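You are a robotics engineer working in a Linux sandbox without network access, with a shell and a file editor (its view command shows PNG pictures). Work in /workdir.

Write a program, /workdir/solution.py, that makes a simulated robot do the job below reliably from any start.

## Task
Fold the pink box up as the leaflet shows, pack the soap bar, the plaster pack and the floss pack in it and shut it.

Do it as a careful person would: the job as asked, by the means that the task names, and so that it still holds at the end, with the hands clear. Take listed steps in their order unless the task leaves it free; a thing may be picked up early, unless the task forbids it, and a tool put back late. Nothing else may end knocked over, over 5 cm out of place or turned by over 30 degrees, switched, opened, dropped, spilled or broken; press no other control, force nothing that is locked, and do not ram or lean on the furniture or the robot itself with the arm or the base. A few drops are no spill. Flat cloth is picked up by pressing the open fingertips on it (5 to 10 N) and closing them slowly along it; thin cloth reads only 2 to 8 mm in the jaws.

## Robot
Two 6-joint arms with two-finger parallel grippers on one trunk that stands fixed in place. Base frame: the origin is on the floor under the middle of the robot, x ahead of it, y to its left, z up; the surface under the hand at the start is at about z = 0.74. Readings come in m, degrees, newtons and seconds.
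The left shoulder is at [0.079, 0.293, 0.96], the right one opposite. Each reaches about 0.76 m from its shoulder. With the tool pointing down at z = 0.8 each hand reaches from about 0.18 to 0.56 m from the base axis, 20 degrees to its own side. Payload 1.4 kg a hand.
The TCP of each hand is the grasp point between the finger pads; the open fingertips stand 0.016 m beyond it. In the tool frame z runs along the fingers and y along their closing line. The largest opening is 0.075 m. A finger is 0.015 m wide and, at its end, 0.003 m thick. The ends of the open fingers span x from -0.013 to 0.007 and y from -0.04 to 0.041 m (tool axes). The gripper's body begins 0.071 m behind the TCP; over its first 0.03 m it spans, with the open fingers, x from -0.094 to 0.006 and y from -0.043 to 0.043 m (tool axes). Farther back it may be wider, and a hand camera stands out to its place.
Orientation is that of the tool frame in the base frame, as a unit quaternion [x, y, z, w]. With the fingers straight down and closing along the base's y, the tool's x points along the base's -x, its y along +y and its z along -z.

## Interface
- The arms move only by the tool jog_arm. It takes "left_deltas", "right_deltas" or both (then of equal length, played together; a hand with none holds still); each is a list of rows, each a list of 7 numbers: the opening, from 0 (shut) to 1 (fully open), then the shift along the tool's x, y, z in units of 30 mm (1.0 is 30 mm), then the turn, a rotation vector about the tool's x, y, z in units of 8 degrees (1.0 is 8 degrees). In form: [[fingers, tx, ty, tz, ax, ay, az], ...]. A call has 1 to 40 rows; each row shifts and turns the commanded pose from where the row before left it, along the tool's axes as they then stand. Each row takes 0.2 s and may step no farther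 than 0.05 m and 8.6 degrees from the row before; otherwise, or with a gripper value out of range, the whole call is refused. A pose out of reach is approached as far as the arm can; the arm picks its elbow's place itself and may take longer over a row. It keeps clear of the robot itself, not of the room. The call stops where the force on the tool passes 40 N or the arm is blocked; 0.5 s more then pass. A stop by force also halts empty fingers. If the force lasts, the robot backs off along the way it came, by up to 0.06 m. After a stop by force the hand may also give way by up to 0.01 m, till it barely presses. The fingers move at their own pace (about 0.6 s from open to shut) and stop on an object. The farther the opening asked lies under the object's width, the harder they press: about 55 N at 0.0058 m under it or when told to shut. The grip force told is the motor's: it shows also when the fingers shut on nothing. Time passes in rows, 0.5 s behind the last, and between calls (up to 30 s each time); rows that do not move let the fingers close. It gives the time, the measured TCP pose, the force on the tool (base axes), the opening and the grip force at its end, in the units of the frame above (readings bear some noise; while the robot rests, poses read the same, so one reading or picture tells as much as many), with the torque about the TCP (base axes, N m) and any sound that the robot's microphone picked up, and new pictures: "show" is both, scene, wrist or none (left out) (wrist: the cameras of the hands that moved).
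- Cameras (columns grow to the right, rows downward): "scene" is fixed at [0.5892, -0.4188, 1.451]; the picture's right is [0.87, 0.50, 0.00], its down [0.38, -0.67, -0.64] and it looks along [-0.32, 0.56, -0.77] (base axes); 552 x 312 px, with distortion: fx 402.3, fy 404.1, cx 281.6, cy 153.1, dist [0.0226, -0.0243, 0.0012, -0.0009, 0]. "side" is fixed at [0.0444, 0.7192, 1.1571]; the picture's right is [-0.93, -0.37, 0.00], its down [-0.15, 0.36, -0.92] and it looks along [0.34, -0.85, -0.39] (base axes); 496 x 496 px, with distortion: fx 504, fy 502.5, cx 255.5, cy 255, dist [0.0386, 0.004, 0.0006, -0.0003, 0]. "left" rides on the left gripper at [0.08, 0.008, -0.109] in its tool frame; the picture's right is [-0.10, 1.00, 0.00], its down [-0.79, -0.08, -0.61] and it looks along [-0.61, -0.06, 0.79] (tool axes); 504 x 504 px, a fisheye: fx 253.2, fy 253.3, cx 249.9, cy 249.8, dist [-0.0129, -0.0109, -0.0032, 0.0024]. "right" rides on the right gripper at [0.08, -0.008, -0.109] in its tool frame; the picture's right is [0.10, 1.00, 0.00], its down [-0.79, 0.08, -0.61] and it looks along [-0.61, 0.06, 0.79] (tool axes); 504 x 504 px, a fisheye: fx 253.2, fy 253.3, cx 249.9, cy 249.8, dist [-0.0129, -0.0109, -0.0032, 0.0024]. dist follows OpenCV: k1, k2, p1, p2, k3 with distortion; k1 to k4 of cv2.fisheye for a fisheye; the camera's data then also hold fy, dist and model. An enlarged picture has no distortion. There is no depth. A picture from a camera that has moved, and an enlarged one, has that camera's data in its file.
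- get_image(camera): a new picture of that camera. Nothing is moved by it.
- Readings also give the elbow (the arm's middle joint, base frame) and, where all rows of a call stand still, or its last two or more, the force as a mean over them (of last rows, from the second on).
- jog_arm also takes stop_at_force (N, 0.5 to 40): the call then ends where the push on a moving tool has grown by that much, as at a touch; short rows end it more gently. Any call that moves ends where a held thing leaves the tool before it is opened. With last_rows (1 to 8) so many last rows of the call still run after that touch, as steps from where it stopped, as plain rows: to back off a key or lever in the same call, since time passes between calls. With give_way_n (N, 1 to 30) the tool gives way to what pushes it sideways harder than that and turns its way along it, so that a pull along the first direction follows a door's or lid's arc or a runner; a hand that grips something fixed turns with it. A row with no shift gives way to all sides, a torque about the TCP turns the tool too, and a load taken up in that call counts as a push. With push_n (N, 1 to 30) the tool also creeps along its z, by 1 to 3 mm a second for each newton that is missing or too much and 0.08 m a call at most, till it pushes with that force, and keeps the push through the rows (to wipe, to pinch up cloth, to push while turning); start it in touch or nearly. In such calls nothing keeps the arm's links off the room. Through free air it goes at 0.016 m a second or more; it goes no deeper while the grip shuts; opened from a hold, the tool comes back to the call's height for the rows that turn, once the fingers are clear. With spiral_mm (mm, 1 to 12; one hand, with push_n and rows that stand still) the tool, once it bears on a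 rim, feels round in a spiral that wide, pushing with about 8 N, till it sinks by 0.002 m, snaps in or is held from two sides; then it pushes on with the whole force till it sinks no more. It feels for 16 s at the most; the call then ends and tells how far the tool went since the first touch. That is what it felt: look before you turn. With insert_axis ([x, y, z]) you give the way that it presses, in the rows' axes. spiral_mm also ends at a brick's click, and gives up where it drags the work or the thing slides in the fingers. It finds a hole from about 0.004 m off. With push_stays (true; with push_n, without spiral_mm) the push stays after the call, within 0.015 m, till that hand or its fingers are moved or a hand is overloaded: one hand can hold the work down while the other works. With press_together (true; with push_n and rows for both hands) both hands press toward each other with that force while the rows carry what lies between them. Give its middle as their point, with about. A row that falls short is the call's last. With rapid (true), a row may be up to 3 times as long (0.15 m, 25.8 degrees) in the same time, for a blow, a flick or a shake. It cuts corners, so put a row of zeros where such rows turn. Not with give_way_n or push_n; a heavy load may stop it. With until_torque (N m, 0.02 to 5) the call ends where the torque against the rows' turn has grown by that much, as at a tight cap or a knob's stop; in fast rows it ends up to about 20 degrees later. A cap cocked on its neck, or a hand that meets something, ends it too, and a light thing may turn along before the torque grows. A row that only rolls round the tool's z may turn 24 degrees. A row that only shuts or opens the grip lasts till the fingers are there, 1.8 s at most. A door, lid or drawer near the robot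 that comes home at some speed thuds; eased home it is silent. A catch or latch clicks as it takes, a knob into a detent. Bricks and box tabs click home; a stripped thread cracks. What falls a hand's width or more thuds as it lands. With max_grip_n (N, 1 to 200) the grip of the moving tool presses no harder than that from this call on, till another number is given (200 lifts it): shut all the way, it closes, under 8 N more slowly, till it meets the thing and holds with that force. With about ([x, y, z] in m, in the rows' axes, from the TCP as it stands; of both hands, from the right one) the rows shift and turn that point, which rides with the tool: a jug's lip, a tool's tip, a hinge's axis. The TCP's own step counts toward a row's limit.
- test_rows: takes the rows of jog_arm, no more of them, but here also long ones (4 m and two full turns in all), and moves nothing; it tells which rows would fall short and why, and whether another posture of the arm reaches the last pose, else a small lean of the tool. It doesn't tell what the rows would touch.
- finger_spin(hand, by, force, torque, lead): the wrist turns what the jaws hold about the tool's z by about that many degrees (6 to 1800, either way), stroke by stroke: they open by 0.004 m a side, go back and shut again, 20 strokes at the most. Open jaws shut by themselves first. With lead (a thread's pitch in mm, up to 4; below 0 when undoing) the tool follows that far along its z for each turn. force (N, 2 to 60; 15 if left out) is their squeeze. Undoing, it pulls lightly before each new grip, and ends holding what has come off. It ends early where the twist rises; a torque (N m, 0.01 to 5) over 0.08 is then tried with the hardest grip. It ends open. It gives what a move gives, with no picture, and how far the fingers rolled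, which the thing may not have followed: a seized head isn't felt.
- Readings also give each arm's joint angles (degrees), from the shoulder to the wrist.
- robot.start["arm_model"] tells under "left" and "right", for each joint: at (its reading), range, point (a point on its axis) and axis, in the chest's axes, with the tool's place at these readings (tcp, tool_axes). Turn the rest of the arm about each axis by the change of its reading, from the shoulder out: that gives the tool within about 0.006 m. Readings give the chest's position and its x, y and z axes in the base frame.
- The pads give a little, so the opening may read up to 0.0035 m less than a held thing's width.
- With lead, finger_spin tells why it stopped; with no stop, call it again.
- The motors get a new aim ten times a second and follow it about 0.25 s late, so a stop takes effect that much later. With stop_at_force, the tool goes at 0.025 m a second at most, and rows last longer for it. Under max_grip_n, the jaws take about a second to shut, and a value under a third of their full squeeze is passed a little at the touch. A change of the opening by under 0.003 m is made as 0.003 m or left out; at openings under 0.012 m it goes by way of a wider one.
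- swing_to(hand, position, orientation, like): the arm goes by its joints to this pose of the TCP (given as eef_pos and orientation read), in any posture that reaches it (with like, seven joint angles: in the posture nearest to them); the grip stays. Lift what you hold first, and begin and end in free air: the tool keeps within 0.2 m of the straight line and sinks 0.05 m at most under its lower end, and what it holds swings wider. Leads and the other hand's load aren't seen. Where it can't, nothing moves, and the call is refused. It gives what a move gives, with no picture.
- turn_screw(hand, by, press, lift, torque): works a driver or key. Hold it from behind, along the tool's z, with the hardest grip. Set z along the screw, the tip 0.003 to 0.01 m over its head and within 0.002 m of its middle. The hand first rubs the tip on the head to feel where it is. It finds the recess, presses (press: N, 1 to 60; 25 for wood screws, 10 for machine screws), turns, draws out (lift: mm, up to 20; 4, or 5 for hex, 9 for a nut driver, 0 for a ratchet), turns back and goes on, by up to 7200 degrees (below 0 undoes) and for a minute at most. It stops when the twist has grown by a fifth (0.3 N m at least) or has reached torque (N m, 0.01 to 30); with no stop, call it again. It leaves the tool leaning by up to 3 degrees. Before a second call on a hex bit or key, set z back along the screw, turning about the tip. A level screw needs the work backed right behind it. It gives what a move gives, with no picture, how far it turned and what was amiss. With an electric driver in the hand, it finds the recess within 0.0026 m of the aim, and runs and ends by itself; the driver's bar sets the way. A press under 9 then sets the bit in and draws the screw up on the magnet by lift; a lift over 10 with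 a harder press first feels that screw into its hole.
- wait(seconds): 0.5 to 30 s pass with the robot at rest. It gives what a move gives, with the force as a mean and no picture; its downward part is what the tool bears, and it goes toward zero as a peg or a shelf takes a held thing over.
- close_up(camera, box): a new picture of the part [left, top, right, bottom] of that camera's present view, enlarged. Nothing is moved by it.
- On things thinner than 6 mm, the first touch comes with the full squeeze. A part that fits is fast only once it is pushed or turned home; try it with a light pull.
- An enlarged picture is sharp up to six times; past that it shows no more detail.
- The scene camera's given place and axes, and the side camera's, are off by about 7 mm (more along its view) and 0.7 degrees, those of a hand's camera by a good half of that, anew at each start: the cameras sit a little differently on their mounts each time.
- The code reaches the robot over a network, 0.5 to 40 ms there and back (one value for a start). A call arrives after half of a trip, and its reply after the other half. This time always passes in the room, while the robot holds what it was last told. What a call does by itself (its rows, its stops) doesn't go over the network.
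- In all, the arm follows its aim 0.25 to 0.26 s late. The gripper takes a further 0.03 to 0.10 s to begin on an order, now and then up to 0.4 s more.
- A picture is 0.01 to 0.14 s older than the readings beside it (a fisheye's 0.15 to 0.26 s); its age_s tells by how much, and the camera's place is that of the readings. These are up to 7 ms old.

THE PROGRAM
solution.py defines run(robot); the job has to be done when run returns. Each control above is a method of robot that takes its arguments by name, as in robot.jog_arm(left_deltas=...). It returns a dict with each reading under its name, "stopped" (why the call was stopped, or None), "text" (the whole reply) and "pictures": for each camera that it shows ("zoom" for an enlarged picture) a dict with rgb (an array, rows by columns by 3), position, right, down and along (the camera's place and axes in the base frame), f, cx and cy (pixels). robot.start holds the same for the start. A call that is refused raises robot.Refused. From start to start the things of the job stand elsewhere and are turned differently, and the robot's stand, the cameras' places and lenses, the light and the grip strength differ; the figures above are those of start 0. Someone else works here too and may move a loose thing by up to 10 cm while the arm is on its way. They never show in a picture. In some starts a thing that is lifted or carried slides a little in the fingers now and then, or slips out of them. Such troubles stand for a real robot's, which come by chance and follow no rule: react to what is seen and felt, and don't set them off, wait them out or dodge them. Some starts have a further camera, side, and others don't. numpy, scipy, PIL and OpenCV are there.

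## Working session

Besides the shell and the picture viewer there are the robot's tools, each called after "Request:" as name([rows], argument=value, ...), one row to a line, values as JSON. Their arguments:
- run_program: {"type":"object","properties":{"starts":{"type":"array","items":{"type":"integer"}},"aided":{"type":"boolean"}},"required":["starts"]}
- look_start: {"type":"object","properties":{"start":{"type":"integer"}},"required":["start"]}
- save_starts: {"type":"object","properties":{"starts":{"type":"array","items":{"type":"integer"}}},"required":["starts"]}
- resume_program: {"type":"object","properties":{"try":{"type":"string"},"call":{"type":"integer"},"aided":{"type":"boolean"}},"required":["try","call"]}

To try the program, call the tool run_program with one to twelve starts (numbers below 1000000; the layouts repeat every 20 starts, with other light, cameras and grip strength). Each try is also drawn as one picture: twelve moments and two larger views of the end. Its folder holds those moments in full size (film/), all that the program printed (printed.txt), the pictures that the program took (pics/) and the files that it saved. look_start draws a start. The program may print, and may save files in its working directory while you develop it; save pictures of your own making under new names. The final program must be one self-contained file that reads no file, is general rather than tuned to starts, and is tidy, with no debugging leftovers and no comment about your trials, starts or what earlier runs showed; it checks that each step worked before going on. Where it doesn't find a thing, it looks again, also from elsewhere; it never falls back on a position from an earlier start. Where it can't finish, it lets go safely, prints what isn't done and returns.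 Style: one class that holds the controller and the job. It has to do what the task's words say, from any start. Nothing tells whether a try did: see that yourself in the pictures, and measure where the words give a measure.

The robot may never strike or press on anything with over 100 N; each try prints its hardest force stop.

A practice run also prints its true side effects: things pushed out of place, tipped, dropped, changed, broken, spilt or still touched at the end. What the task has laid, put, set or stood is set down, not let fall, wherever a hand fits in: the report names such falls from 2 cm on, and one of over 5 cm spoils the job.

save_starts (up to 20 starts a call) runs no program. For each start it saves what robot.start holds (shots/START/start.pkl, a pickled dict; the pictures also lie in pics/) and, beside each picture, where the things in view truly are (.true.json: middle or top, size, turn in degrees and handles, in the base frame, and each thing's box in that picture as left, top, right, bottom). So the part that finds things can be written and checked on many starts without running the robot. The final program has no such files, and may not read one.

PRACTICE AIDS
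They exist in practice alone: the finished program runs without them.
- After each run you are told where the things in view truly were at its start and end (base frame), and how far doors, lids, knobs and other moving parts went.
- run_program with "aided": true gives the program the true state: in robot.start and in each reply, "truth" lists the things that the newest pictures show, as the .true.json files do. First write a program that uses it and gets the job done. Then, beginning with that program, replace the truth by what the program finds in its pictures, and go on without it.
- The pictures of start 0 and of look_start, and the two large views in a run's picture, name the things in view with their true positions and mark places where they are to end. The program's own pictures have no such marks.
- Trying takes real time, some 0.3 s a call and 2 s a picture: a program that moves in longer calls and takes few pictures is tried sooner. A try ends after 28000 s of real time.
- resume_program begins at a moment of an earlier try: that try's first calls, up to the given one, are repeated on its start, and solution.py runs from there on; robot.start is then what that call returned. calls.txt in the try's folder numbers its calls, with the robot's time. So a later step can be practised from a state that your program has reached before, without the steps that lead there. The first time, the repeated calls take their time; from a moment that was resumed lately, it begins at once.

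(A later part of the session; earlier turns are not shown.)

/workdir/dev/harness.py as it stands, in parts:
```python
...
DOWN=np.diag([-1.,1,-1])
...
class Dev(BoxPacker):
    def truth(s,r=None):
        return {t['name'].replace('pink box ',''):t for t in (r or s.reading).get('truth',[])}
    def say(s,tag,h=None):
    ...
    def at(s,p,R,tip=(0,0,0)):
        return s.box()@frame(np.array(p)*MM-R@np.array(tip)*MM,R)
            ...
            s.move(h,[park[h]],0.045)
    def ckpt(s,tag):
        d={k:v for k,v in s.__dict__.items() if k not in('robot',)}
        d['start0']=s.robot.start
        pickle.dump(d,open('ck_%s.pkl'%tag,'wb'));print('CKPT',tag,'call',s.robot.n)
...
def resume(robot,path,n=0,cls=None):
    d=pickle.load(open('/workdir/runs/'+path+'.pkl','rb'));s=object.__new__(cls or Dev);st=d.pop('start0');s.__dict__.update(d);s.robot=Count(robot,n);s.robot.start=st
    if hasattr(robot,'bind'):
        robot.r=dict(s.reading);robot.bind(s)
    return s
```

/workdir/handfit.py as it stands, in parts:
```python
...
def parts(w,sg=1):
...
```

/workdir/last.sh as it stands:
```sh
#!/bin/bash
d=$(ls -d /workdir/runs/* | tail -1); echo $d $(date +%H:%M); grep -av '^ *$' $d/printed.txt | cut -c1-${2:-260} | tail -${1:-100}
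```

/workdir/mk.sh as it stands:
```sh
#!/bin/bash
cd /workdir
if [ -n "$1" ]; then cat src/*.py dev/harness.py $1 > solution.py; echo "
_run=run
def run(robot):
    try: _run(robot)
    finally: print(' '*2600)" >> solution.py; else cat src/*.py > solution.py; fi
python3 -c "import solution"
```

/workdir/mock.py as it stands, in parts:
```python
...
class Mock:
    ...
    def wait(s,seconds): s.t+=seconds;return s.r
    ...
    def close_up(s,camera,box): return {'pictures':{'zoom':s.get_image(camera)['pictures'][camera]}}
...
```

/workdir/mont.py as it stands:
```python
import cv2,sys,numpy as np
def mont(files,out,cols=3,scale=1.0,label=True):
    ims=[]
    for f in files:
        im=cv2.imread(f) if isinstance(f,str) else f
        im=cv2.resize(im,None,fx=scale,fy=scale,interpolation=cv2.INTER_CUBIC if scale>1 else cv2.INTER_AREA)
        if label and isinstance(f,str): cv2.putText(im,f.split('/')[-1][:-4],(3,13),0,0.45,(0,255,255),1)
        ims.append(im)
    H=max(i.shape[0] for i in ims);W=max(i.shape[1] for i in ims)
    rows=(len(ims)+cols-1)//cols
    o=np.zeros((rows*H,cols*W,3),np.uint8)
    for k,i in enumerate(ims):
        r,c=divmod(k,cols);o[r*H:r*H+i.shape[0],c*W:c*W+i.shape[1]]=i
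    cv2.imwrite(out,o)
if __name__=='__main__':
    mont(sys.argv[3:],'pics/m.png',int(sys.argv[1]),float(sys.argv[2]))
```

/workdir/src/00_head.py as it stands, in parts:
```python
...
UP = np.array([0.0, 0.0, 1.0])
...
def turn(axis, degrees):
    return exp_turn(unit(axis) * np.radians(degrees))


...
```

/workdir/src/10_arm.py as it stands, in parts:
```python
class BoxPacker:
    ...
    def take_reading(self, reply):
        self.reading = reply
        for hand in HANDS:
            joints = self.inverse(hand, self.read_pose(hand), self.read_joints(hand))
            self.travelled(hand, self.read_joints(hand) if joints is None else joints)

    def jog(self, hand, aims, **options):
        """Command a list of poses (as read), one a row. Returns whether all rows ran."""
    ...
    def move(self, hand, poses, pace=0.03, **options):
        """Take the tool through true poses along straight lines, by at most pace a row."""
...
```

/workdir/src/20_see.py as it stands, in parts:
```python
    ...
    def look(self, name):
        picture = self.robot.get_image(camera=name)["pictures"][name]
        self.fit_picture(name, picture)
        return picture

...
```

View /workdir/pics/m.png

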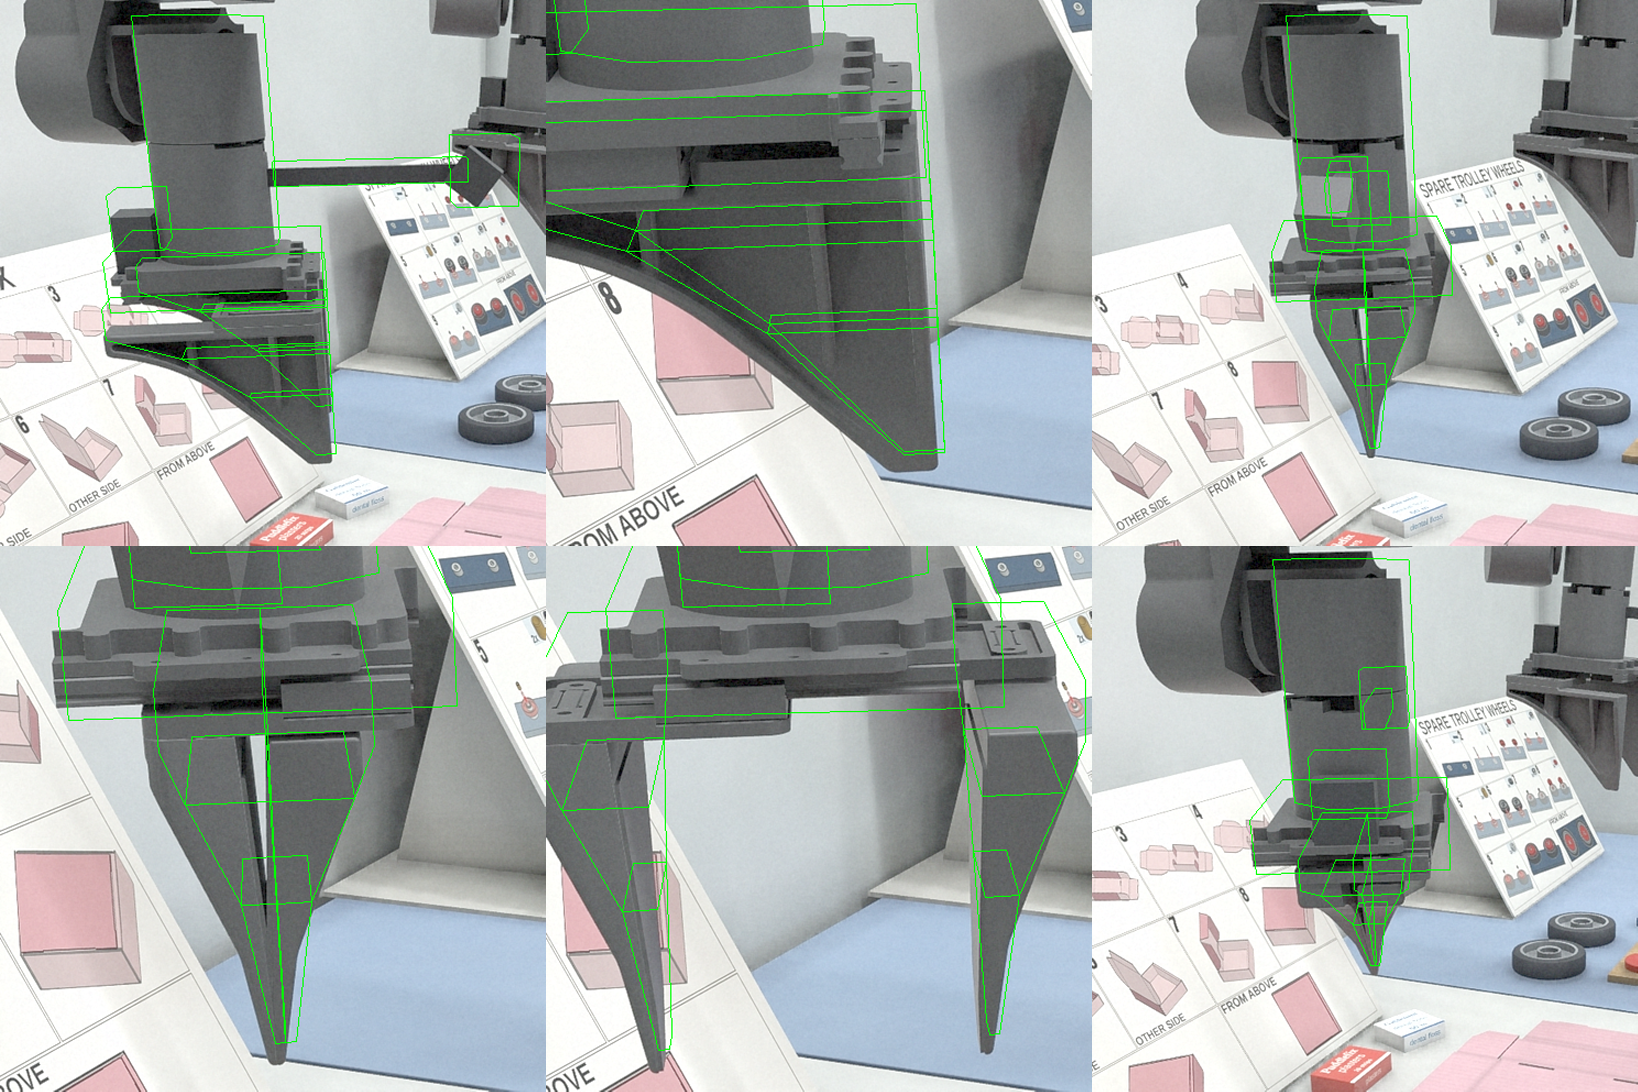

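```bash
cd /workdir
python3 - <<'E'
s=open('dev/harness.py').read()
s=s.replace("    def ckpt(s,tag):","""    def jog(s,hand,aims,**k):
        r=super().jog(hand,aims,**k)
        s.__dict__.setdefault('jlog',[]).append((hand,s.command[hand].copy(),{k:v for k,v in s.reading.items() if k not in('pictures','truth','text')}))
        return r
    def ckpt(s,tag):""")
open('dev/harness.py','w').write(s)
E
cat > dev/e5.py <<'E'
def run(robot):
    s=resume(robot,'008_start5/ck_cal',24);robot=s.robot
    B,F='left','right'
    RB=turn(UP,-90)@turn(Y,-35)@DOWN
    tip=(6,0,16)
    s.move(B,[s.at([0,72,40],RB,tip),s.at([0,72,10],RB,tip)]);s.look(B)
    for z in (0,-12,-24):
        s.move(B,[s.at([0,72-z*0.2,z],RB,tip)],0.005);s.say('hold%d'%z,B)
    RF=turn(Y,8)@turn(UP,90)@turn(Y,-30)@DOWN
    sg=np.sign((RF@Y)[0]);tip=(6,sg*37.5,16);y=-50
    s.move(F,[s.at([141,y,30],RF,tip),s.at([141,y,10],RF,tip)]);s.look(F);s.ckpt('hold')
    for pre in (25,40):
        s.move(F,[s.at([143,y,10],RF,tip)]);s.look(F)
        s.move(F,[s.at([143,y,-9],RF,tip)],0.004);s.say('down',F)
        s.move(F,[s.at([135.5-pre,y,-9],RF,tip)],0.004);s.say('in',F)
        robot.close_up(camera=F,box=[140,180,260,300])
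        for a in (-5,0,5,10,15,20,30):
            s.move(F,[s.at([86.5+49*np.cos(np.radians(a))-pre,y,1+49*np.sin(np.radians(a))],RF,tip)],0.003);s.say('arc%d'%a,F)
            if a in(0,5,10,30):robot.close_up(camera=F,box=[140,180,260,300])
        s.move(F,[s.at([150,y,30],RF,tip)],0.01,show='scene');s.say('off',F)
        if s.truth()['right side']['now']>8:break
    s.take_reading(robot.wait(seconds=3));s.say('wait',F);s.ckpt('up')
E
./mk.sh dev/e5.py && python3 mock.py 5 2>&1| cut -c1-150 | tail -1; rm -f ck_*
```

```text
KeyError: 'right side'
```

Request:
resume_program(try="008_start5", call=24, aided=true)

```text
start 5: the program crashed; ended at 26 s after 0 calls; force stops 0; side effects: none; picture: runs/009_start5/film.png
truly, at the start (base frame, m): pink box middle [0.329, -0.015, 0.741], turned 7.0 degrees; soap bar middle [0.549, 0.208, 0.75], turned 98.0 degrees; pink box inside top [0.329, -0.014, 0.743], turned 7.0 degrees; plaster pack middle [0.529, 0.059, 0.749], turned -75.0 degrees; floss pack middle [0.548, -0.097, 0.749], turned -102.0 degrees; pink box front wall middle [0.342, -0.121, 0.741], turned to -0.0 degrees (shut 90.0, open 0.0); pink box wall top middle [0.345, -0.149, 0.741], turned to -0.0 degrees (shut 90.0, open 0.0); pink box inner wall middle [0.349, -0.176, 0.741], turned to 0.0 degrees (shut 90.0, open 0.0); pink box left front ear middle [0.232, -0.136, 0.741], turned to -0.0 degrees (shut 90.0, open 0.0); pink box left side middle [0.219, -0.029, 0.741], turned to 0.0 degrees (shut 90.0, open 0.0); pink box right front ear middle [0.452, -0.109, 0.741], turned to -0.0 degrees (shut 90.0, open 0.0); pink box right side middle [0.439, -0.002, 0.741], turned to 0.0 degrees (shut 90.0, open 0.0); pink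 box back wall middle [0.316, 0.09, 0.741], turned to -0.0 degrees (shut 90.0, open 0.0); pink box lid middle [0.304, 0.19, 0.741], turned to 0.0 degrees (shut 90.0, open 0.0); pink box left back ear middle [0.206, 0.076, 0.741], turned to 0.0 degrees (shut 90.0, open 0.0); pink box left lid wing middle [0.203, 0.181, 0.741], turned to 0.0 degrees (shut 90.0, open 0.0)
truly, at the end (base frame, m): pink box middle [0.329, -0.015, 0.741], turned 7.0 degrees; soap bar middle [0.549, 0.208, 0.75], turned 98.0 degrees; pink box inside top [0.329, -0.014, 0.743], turned 7.0 degrees; plaster pack middle [0.529, 0.059, 0.749], turned -75.0 degrees; floss pack middle [0.548, -0.097, 0.749], turned -102.0 degrees; pink box lid flap middle [0.292, 0.286, 0.741], turned to 0.0 degrees (shut 90.0, open 0.0); thread guard middle [0.287, -0.437, 0.762], turned 0.0 degrees; thread guard middle [0.373, -0.437, 0.756], turned 0.0 degrees; pink box right lid wing middle [0.403, 0.206, 0.741], turned to 0.0 degrees (shut 90.0, open 0.0); pink box lid middle [0.304, 0.19, 0.741], turned to 0.0 degrees (shut 90.0, open 0.0); pink box inner wall middle [0.349, -0.176, 0.741], turned to 0.0 degrees (shut 90.0, open 0.0); pink box wall top middle [0.345, -0.149, 0.741], turned to -0.0 degrees (shut 90.0, open 0.0); guard board middle [0.33, -0.48, 0.752], turned -90.0 degrees; spare wheel middle [0.49, -0.42, 0.752], turned 0.0 degrees; pink box front wall middle [0.342, -0.121, 0.741], turned to -0.0 degrees (shut 90.0, open 0.0); pink box left lid wing middle [0.203, 0.181, 0.741], turned to 0.0 degrees (shut 90.0, open 0.0)
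truly, parts that move: pink box front wall turns from 90 (shut) to 0 (open) degrees: -0 at the start, -0 to -0 on the way, -0 at the end; pink box wall top turns from 90 (shut) to 0 (open) degrees: -0 at the start, -0 to -0 on the way, -0 at the end; pink box inner wall turns from 90 (shut) to 0 (open) degrees: 0 at the start, 0 to 0 on the way, 0 at the end; pink box left front ear turns from 90 (shut) to 0 (open) degrees: -0 at the start, -0 to -0 on the way, -0 at the end; pink box left side turns from 90 (shut) to 0 (open) degrees: 0 at the start, 0 to 0 on the way, 0 at the end; pink box right front ear turns from 90 (shut) to 0 (open) degrees: -0 at the start, -0 to -0 on the way, -0 at the end; pink box right side turns from 90 (shut) to 0 (open) degrees: 0 at the start, 0 to 0 on the way, 0 at the end; pink box back wall turns from 90 (shut) to 0 (open) degrees: -0 at the start, -0 to -0 on the way, -0 at the end
                                                                                                                                                                                                                                                                                                                                                                                                                                                                                                                                                                                                                                                                                                                                                                                                                                                                                                                                                                                                                                                                                                                                                                                                                                                                                                                                                                                                                                                                                                                        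                                                                                                                                                                                                                                                                                                                                                                                                      
Traceback (most recent call last):
  File "solution.py", line 602, in run
    try: _run(robot)
         ~~~~^^^^^^^
  File "solution.py", line 578, in run
    s=resume(robot,'008_start5/ck_cal',24);robot=s.robot
  File "solution.py", line 575, in resume
    robot.r=dict(s.reading);robot.bind(s)
                            ~~~~~~~~~~^^^
TypeError: Robot.__getattr__.<locals>.call() takes 0 positional arguments but 1 was given
```

```bash
cd /workdir && ./last.sh 36; python3 mont.py 5 0.6 $(ls -d runs/* | tail -1)/pics/*zoom.png
```

```text
/workdir/runs/009_start5 18:16
Traceback (most recent call last):
  File "solution.py", line 602, in run
    try: _run(robot)
         ~~~~^^^^^^^
  File "solution.py", line 578, in run
    s=resume(robot,'008_start5/ck_cal',24);robot=s.robot
  File "solution.py", line 575, in resume
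    robot.r=dict(s.reading);robot.bind(s)
                            ~~~~~~~~~~^^^
TypeError: Robot.__getattr__.<locals>.call() takes 0 positional arguments but 1 was given[ WARN:0@0.007] global loadsave.cpp:275 findDecoder imread_('runs/009_start5/pics/*zoom.png'): can't open/read file: check file path/integrity
Traceback (most recent call last):
  File "/workdir/mont.py", line 16, in <module>
    mont(sys.argv[3:],'pics/m.png',int(sys.argv[1]),float(sys.argv[2]))
    ~~~~^^^^^^^^^^^^^^^^^^^^^^^^^^^^^^^^^^^^^^^^^^^^^^^^^^^^^^^^^^^^^^^
  File "/workdir/mont.py", line 6, in mont
    im=cv2.resize(im,None,fx=scale,fy=scale,interpolation=cv2.INTER_CUBIC if scale>1 else cv2.INTER_AREA)
cv2.error: OpenCV(4.12.0) /io/opencv/modules/imgproc/src/resize.cpp:4208: error: (-215:Assertion failed) !ssize.empty() in function 'resize'
```

View /workdir/pics/m.png

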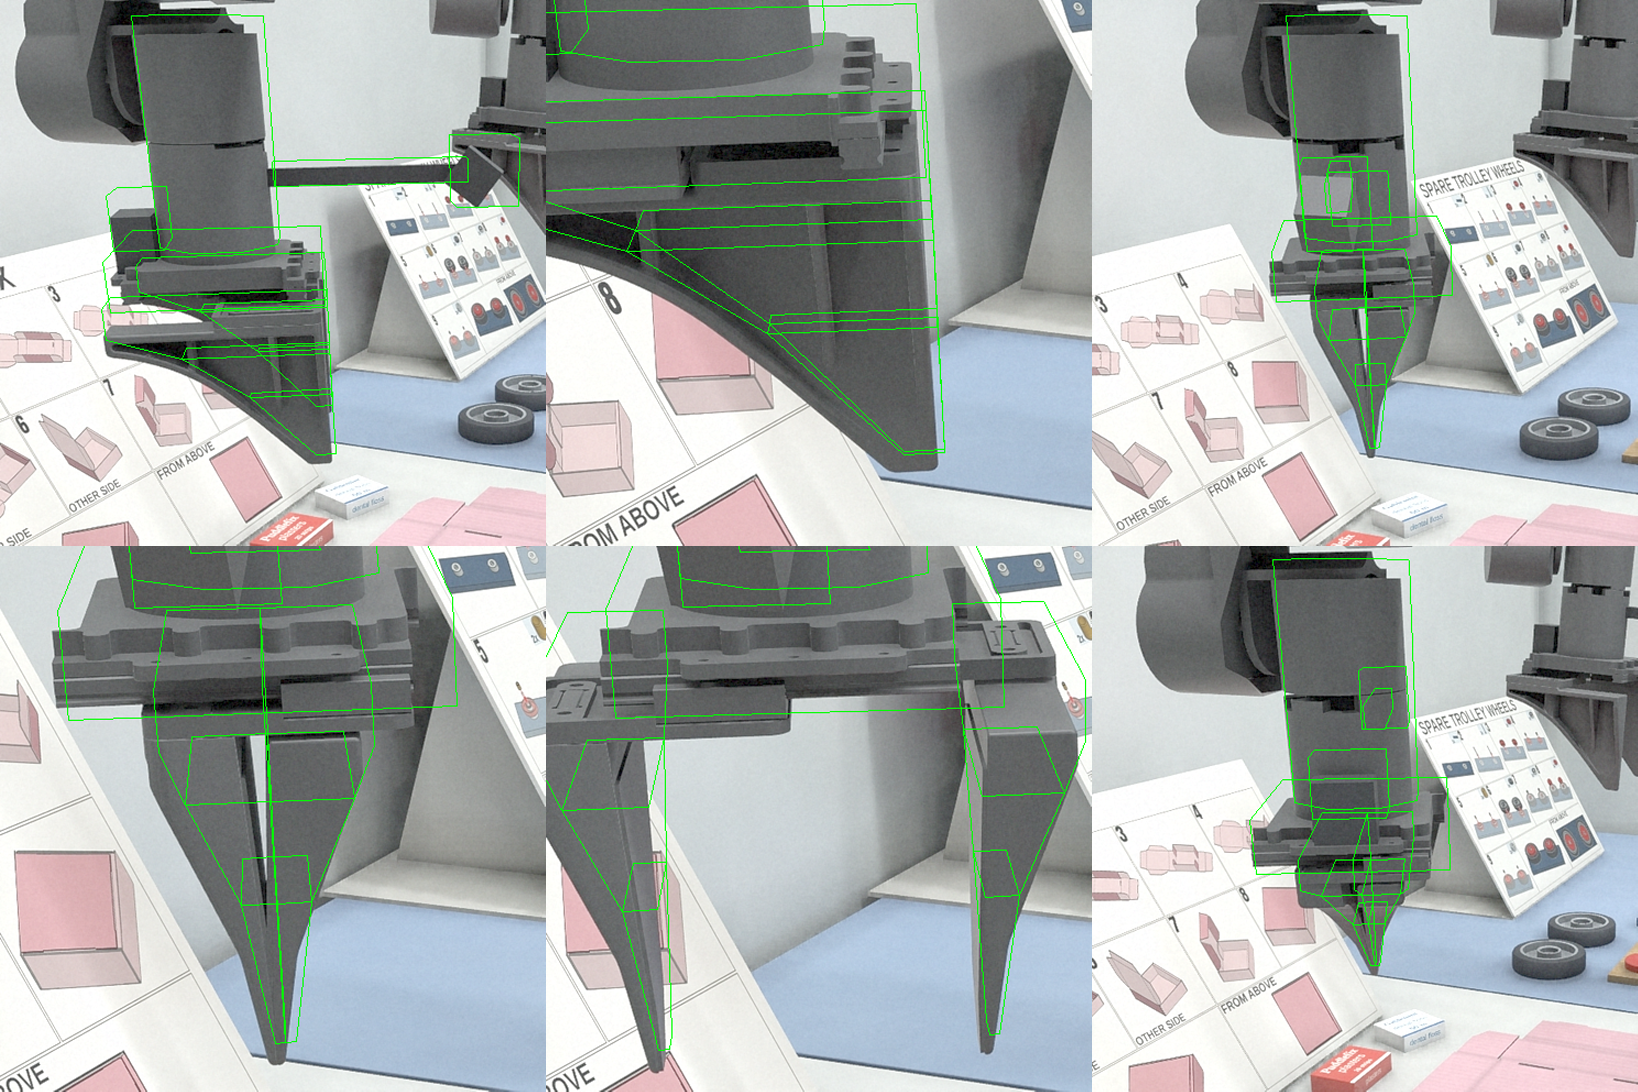

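```bash
cd /workdir; ls; ls runs; wc -l src/*.py dev/*.py
```

```text
cal1.pkl
cal1.py
cal2.py
dev
geo0.py
handfit.py
last.sh
mk.sh
mock.py
mont.py
pics
rect.py
runs
shots
showtrue.py
solution.py
src
start0
tips.py
tips2.py
tri.py
002_start1
003_start0
004_start11
005_start9
006_start5
007_start5
008_start5
009_start5
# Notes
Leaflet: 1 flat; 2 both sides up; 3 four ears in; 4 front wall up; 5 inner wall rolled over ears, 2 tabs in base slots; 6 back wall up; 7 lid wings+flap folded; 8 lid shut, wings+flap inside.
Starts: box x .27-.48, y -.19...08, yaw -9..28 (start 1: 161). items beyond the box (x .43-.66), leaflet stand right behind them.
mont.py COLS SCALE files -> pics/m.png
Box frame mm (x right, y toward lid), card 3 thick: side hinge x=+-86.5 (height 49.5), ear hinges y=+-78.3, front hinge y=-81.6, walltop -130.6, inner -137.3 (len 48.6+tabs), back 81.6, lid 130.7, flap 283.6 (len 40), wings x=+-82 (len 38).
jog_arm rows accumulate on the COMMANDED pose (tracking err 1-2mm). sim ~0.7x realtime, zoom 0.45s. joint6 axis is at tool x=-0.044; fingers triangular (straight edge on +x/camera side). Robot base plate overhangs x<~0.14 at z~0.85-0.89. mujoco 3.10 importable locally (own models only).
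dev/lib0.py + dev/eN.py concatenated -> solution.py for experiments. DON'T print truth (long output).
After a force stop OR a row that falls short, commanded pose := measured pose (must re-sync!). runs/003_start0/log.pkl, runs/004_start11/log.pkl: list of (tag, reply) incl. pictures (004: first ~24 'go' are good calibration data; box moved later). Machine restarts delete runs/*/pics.
  201 src/00_head.py
  168 src/10_arm.py
  150 src/20_see.py
   27 dev/e1.py
   23 dev/e2.py
   22 dev/e3.py
   22 dev/e4.py
   22 dev/e5.py
   61 dev/geom.py
   57 dev/harness.py
   33 dev/lib0.py
  786 total
```

```bash
cd /workdir; cat src/00_head.py; cat src/10_arm.py
```

```text
"""Fold a roll-end postal box from its flat blank, pack three things in it and shut it.

Box frame: origin in the middle of the base on the table, x toward the right side wall, y toward the lid.
Lengths are in metres and angles in degrees unless a name or a comment says otherwise.
"""
import cv2
import numpy as np
from scipy.ndimage import map_coordinates
from scipy.spatial.transform import Rotation

MM = 0.001
HANDS = ("left", "right")
JOINTS = [0, 1, 3, 4, 5, 6]
OPENING = 0.075
CARD = 3 * MM
UP = np.array([0.0, 0.0, 1.0])


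def mirrored(points):
    return [(-x, y) for x, y in reversed(points)]


def symmetric(half):
    return half + mirrored(half)


def blank_panels():
    """Name: (parent, point on the crease, crease direction, outline), in mm on the flat blank."""
    side = [(86.5, -78.3), (135.4, -78.3), (135.4, 78.3), (86.5, 78.3)]
    front_ear = [(89.5, -137.7), (123.2, -137.7), (133.4, -118), (133.4, -78.3), (89.5, -78.3)]
    back_ear = [(89.5, 78.3), (133.4, 78.3), (133.4, 113.7), (123, 133.7), (89.5, 133.7)]
    wing = [(82.2, 136), (92.6, 139.5), (105.3, 151.3), (114.3, 164.6), (122.8, 181.6), (122.8, 260), (82.2, 277.3)]
    inner = [(29.5, -184.2), (32.5, -187.2), (62.5, -187.2), (65.5, -184.2), (80.7, -184.2), (83.5, -137.3)]
    return {
        "base": (None, (0, 0), (1, 0), symmetric([(86.5, -81.6), (86.5, 81.6)])),
        "right side": ("base", (86.5, 0), (0, -1), side),
        "left side": ("base", (-86.5, 0), (0, 1), mirrored(side)),
        "right front ear": ("right side", (0, -78.3), (-1, 0), front_ear),
        "left front ear": ("left side", (0, -78.3), (-1, 0), mirrored(front_ear)),
        "right back ear": ("right side", (0, 78.3), (1, 0), back_ear),
        "left back ear": ("left side", (0, 78.3), (1, 0), mirrored(back_ear)),
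        "front wall": ("base", (0, -81.6), (-1, 0), symmetric([(88, -130.6), (88, -81.6)])),
        "wall top": ("front wall", (0, -130.6), (-1, 0), symmetric([(83.5, -137.3), (83.5, -130.6)])),
        "inner wall": ("wall top", (0, -137.3), (-1, 0), symmetric(inner)),
        "back wall": ("base", (0, 81.6), (1, 0), symmetric([(86.5, 81.6), (86.5, 130.7)])),
        "lid": ("back wall", (0, 130.7), (1, 0), symmetric([(82.2, 130.7), (82.2, 283.6)])),
        "right lid wing": ("lid", (82.2, 0), (0, -1), wing),
        "left lid wing": ("lid", (-82.2, 0), (0, 1), mirrored(wing)),
        "lid flap": ("lid", (0, 283.6), (1, 0), symmetric([(76.7, 283.6), (65.2, 324)])),
    }


PANELS = blank_panels()
CREASES = list(PANELS)[1:]

# Places in the estimator's state: the box, its creases, then the errors of each arm and fixed camera.
BOX = slice(0, 4)
FOLD = {name: 4 + i for i, name in enumerate(CREASES)}
SHAPE = 4 + len(CREASES)
ARM_PRIOR = {
    "zero": [0.015, 0.015, 0.015, 0.02, 0.02, 0.05],
    "gain": [0.01] * 6,
    "sag": [0.0, 0.0015, 0.0015, 0.008, 0.01, 0.0],
    "play": [0.002, 0.001, 0.001, 0.002, 0.002, 0.003],
    "local": [0.002, 0.002, 0.003, 0.004, 0.004, 0.004],
    "foot": [0.002] * 3 + [0.004] * 3,
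    "mount": [0.003] * 3 + [0.005] * 3,
}
ARM_SIZE = 6 * len(ARM_PRIOR)
ARM = {hand: {kind: slice(SHAPE + i * ARM_SIZE + 6 * j, SHAPE + i * ARM_SIZE + 6 * j + 6)
              for j, kind in enumerate(ARM_PRIOR)} for i, hand in enumerate(HANDS)}
FIXED = {name: slice(SHAPE + 2 * ARM_SIZE + 6 * i, SHAPE + 2 * ARM_SIZE + 6 * i + 6)
         for i, name in enumerate(("scene", "side"))}
STATES = SHAPE + 2 * ARM_SIZE + 12


class Failed(Exception):
    """A step of the job could not be done."""


def unit(v):
    return np.asarray(v, float) / np.linalg.norm(v)


def skew(v):
    return np.array([[0, -v[2], v[1]], [v[2], 0, -v[0]], [-v[1], v[0], 0]])


def exp_turn(vector):
    """Rotation matrix of a rotation vector in radians."""
    return cv2.Rodrigues(np.asarray(vector, float))[0]


def log_turn(matrix):
    return Rotation.from_matrix(matrix).as_rotvec()


def turn(axis, degrees):
    return exp_turn(unit(axis) * np.radians(degrees))


def frame(position, rotation):
    pose = np.eye(4)
    pose[:3, :3], pose[:3, 3] = rotation, position
    return pose


def nudge(six):
    return frame(six[:3], exp_turn(six[3:]))


def carry(pose, points):
    return np.asarray(points, float) @ pose[:3, :3].T + pose[:3, 3]


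def between(a, b, share):
    rotation = a[:3, :3] @ exp_turn(share * log_turn(a[:3, :3].T @ b[:3, :3]))
    return frame(a[:3, 3] + share * (b[:3, 3] - a[:3, 3]), rotation)


def gap(a, b):
    """Distance and angle between two poses."""
    return np.linalg.norm(a[:3, 3] - b[:3, 3]), np.degrees(np.linalg.norm(log_turn(a[:3, :3].T @ b[:3, :3])))


def given_camera(picture):
    axes = np.array([picture["right"], picture["down"], picture["along"]]).T
    return frame(picture["position"], Rotation.from_matrix(axes).as_matrix())


def project(picture, camera, points):
    """Pixels of points, for the lens of this picture standing at this pose."""
    x, y, z = np.moveaxis((points - camera[:3, 3]) @ camera[:3, :3], -1, 0)
    k = picture.get("dist")
    if picture.get("model") == "fisheye":
        radius = np.hypot(x, y) + 1e-12
        angle = np.arctan2(radius, z)
        scale = angle * np.polyval([k[3], k[2], k[1], k[0], 1], np.minimum(angle, 1.2) ** 2) / radius
        x, y = x * scale, y * scale
    else:
        x, y = x / np.maximum(z, MM), y / np.maximum(z, MM)
        if k is not None:
            r2 = np.minimum(x * x + y * y, 1.0)
            scale = np.polyval([k[4], k[1], k[0], 1], r2)
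            x, y = (x * scale + 2 * k[2] * x * y + k[3] * (r2 + 2 * x * x),
                    y * scale + 2 * k[3] * x * y + k[2] * (r2 + 2 * y * y))
    return np.stack([picture["cx"] + picture["f"] * x, picture["cy"] + picture.get("fy", picture["f"]) * y], -1)


def sample(image, pixels):
    return map_coordinates(image, [pixels[..., 1], pixels[..., 0]], order=1, cval=np.nan)


def panel_poses(shape):
    """Pose of each panel (mapping flat-blank points to the room) and each crease's point and axis."""
    poses = {"base": frame(shape[:3] + UP * CARD / 2, exp_turn(UP * shape[3]))}
    axes = {}
    for name in CREASES:
        parent, point, direction, _ = PANELS[name]
        point, direction = np.array([*point, 0]) * MM, np.array([*direction, 0.0])
        rotation = exp_turn(direction * shape[FOLD[name]])
        poses[name] = poses[parent] @ frame(point - rotation @ point, rotation)
        axes[name] = carry(poses[parent], point), poses[parent][:3, :3] @ direction
    return poses, axes


def outline(name):
    return np.array(PANELS[name][3], float) * MM


def on_panel(name, points, margin=0.0):
    """Whether flat-blank points lie on the panel's convex hull, widened by the margin."""
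    corners = cv2.convexHull(outline(name).astype(np.float32))[:, 0].astype(float)
    along = np.roll(corners, -1, 0) - corners
    outward = np.c_[along[:, 1], -along[:, 0]] / np.linalg.norm(along, axis=1)[:, None]
    return (points[..., :2] @ outward.T - (corners * outward).sum(1) < margin).all(-1)


def rim_samples(name, step=5 * MM):
    """Points along a panel's outline, their outward normals, and the panel (or "") creased on there."""
    corners = outline(name)
    relatives = [other for other in PANELS if PANELS[other][0] == name or other == PANELS[name][0]]
    points, normals = [], []
    for a, b in zip(corners, np.roll(corners, -1, 0)):
        length = np.linalg.norm(b - a)
        if length > 10 * MM:
            count = max(1, round((length - 5 * MM) / step))
            along = (b - a) / length
            for distance in 2.5 * MM + (np.arange(count) + 0.5) / count * (length - 5 * MM):
                points.append([*(a + along * distance), 0])
                normals.append([along[1], -along[0], 0])
    points, normals = np.array(points), np.array(normals)
    joined = np.full(len(points), "", object)
    for other in relatives:
        joined[on_panel(other, points + 0.5 * MM * normals)] = other
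    return points, normals, joined


RIMS = {name: rim_samples(name) for name in PANELS}


class BoxPacker:
    """Controller for the two arms, estimator of the box and of the arms' errors, and the job itself."""

    def __init__(self, robot):
        self.robot = robot
        self.reading = robot.start
        self.model = robot.start["arm_model"]
        self.chest = frame(robot.start["chest position"], np.array(robot.start["chest axes"]).T)
        self.command = {hand: self.read_pose(hand) for hand in HANDS}
        self.opening = {hand: 1.0 for hand in HANDS}
        self.joints = {hand: self.read_joints(hand) for hand in HANDS}
        self.slack = {hand: np.zeros(6) for hand in HANDS}
        self.mount = {hand: np.linalg.inv(self.read_pose(hand)) @ given_camera(robot.start["pictures"][hand])
                      for hand in HANDS}
        self.state = np.zeros(STATES)
        spread = np.zeros(STATES)
        spread[BOX] = 0.01, 0.01, 0.003, 0.03
        for hand in HANDS:
            for kind, values in ARM_PRIOR.items():
                spread[ARM[hand][kind]] = values
        for place in FIXED.values():
            spread[place] = [0.006] * 3 + [0.01] * 3
        self.covariance = np.diag(spread ** 2)

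    # ---------------------------------------------------------------- kinematics

    def read_pose(self, hand):
        return frame(self.reading[hand + "_eef_pos"], Rotation.from_quat(self.reading[hand + "_orientation"]).as_matrix())

    def read_joints(self, hand):
        return np.radians(self.reading[hand + "_joint angles"])[JOINTS]

    def forward(self, hand, joints):
        """Tool pose, and a point on and the direction of each joint's axis."""
        model = self.model[hand]
        pose, points, axes = self.chest, [], []
        for angle, j in zip(joints, JOINTS):
            point, axis = np.array(model["point"][j]), unit(model["axis"][j])
            points.append(carry(pose, point))
            axes.append(pose[:3, :3] @ axis)
            rotation = exp_turn(axis * (angle - np.radians(model["at"][j])))
            pose = pose @ frame(point - rotation @ point, rotation)
        return pose @ frame(model["tcp"], np.array(model["tool_axes"]).T), np.array(points), np.array(axes)

    def inverse(self, hand, pose, seed):
        """Joint angles near the seed that give the pose; None where there are none."""
        joints = np.array(seed)
        for _ in range(25):
            now, points, axes = self.forward(hand, joints)
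            miss = np.r_[pose[:3, 3] - now[:3, 3], log_turn(pose[:3, :3] @ now[:3, :3].T)]
            if np.abs(miss).max() < 2e-4:
                return joints
            jacobian = np.vstack([np.cross(axes, now[:3, 3] - points).T, axes.T])
            step = np.linalg.solve(jacobian.T @ jacobian + 1e-5 * np.eye(6), jacobian.T @ miss)
            joints = joints + step * min(1.0, 0.5 / np.abs(step).max())
        return None

    def joint_room(self, hand, joints):
        """Degrees left to the nearest joint limit; the stretched elbow counts as one."""
        if joints is None:
            return -90.0
        low, high = np.array(self.model[hand]["range"], float)[JOINTS].T
        low[2] = max(low[2], 20.0)
        return min((np.degrees(joints) - low).min(), (high - np.degrees(joints)).min())

    def error_factors(self, hand, joints):
        """What each kind of joint error is multiplied by in this posture."""
        tool, points, axes = self.forward(hand, joints)
        masses = [(1.4, points[1:3].mean(0)), (1.0, points[2:4].mean(0)), (0.45, points[4]), (0.4, points[5]),
                  (0.7, carry(tool, [-0.04, 0, -0.1]))]
        torque = np.array([sum(mass * 9.81 * np.cross(UP, centre - points[j]) @ axes[j]
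                               for mass, centre in masses[max(j - 1, 0):]) for j in range(6)])
        middle = np.radians([35, 35, 90, 35, 90, 0])
        return {"zero": np.ones(6), "gain": joints - middle, "sag": torque - [0, 10, 5, 0, 0, 0],
                "play": self.slack[hand], "local": np.ones(6)}

    def true_tool(self, hand, joints, about=None):
        """Where the tool truly is at these joint readings.

        With about (a point in the tool frame) also the derivative of its shift and turn by the state.
        """
        places, factors = ARM[hand], self.error_factors(hand, joints)
        tool, points, axes = self.forward(hand, joints + sum(self.state[places[k]] * f for k, f in factors.items()))
        foot = frame(points[0], np.eye(3))
        tool = foot @ nudge(self.state[places["foot"]]) @ np.linalg.inv(foot) @ tool
        if about is None:
            return tool
        point = carry(tool, about)
        by_joint = np.vstack([np.cross(axes, point - points).T, axes.T])
        derivative = np.zeros((6, STATES))
        for kind, factor in factors.items():
            derivative[:, places[kind]] = by_joint * factor
        derivative[:, places["foot"]] = np.block([[np.eye(3), -skew(point - points[0])], [np.zeros((3, 3)), np.eye(3)]])
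        return tool, derivative

    def tool(self, hand):
        return self.true_tool(hand, self.joints[hand])

    def as_read(self, hand, pose, seed):
        """The reading, and its joint angles, at which the tool truly stands at this pose."""
        aim, joints = pose, seed
        for _ in range(2):
            joints = self.inverse(hand, aim, joints)
            if joints is None:
                return aim, None
            aim = pose @ np.linalg.inv(self.true_tool(hand, joints)) @ self.forward(hand, joints)[0]
        return aim, self.inverse(hand, aim, joints)

    def travelled(self, hand, joints):
        """Note a change of posture: the gears' play goes to one side, and local errors are forgotten."""
        change = joints - self.joints[hand]
        self.joints[hand] = joints
        self.slack[hand] = np.clip(self.slack[hand] - change / 0.005, -1, 1)
        place, keep = ARM[hand]["local"], np.exp(-np.linalg.norm(change) / 1.0)
        self.state[place] *= keep
        self.covariance[place] *= keep
        self.covariance[:, place] *= keep
        self.covariance[place, place] += np.diag((1 - keep ** 2) * np.square(ARM_PRIOR["local"]))

    # ---------------------------------------------------------------- motion

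    def take_reading(self, reply):
        self.reading = reply
        for hand in HANDS:
            joints = self.inverse(hand, self.read_pose(hand), self.read_joints(hand))
            self.travelled(hand, self.read_joints(hand) if joints is None else joints)

    def jog(self, hand, aims, **options):
        """Command a list of poses (as read), one a row. Returns whether all rows ran."""
        for first in range(0, len(aims), 40):
            rows = []
            for aim in aims[first:first + 40]:
                step = np.linalg.inv(self.command[hand]) @ aim
                rows.append([self.opening[hand], *(step[:3, 3] / 0.03), *(np.degrees(log_turn(step[:3, :3])) / 8)])
                self.command[hand] = self.command[hand] @ nudge(np.r_[step[:3, 3], log_turn(step[:3, :3])])
            reply = self.robot.jog_arm(**{hand + "_deltas": np.array(rows, float).tolist()}, **options)
            self.take_reading(reply)
            if reply["stopped"] or "out of reach" in reply["text"]:
                self.command[hand] = self.read_pose(hand)
                return False
        return True

    def move(self, hand, poses, pace=0.03, **options):
        """Take the tool through true poses along straight lines, by at most pace a row."""
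        aims, last, joints = [], self.command[hand], self.joints[hand]
        for pose in poses:
            aim, reached = self.as_read(hand, pose, joints)
            if self.joint_room(hand, reached) < 0.5:
                raise Failed(f"the {hand} arm cannot reach {np.round(pose[:3, 3], 3)}")
            distance, angle = gap(last, aim)
            count = max(1, int(np.ceil(max(distance / pace, angle / 8))))
            aims += [between(last, aim, (i + 1) / count) for i in range(count)]
            last, joints = aim, reached
            self.travelled(hand, joints)
        return self.jog(hand, aims, **options)

    def settle(self, hand, pose, within=0.6 * MM):
        """Work against the joints' friction until the tool rests at the pose."""
        for _ in range(3):
            miss = pose[:3, 3] - self.tool(hand)[:3, 3]
            if np.linalg.norm(miss) < within:
                return
            self.jog(hand, [frame(np.clip(miss, -5 * MM, 5 * MM), np.eye(3)) @ self.command[hand]])

    def set_opening(self, hand, width, **options):
        self.opening[hand] = float(np.clip(width / OPENING, 0, 1))
        self.jog(hand, [self.command[hand]], **options)
```

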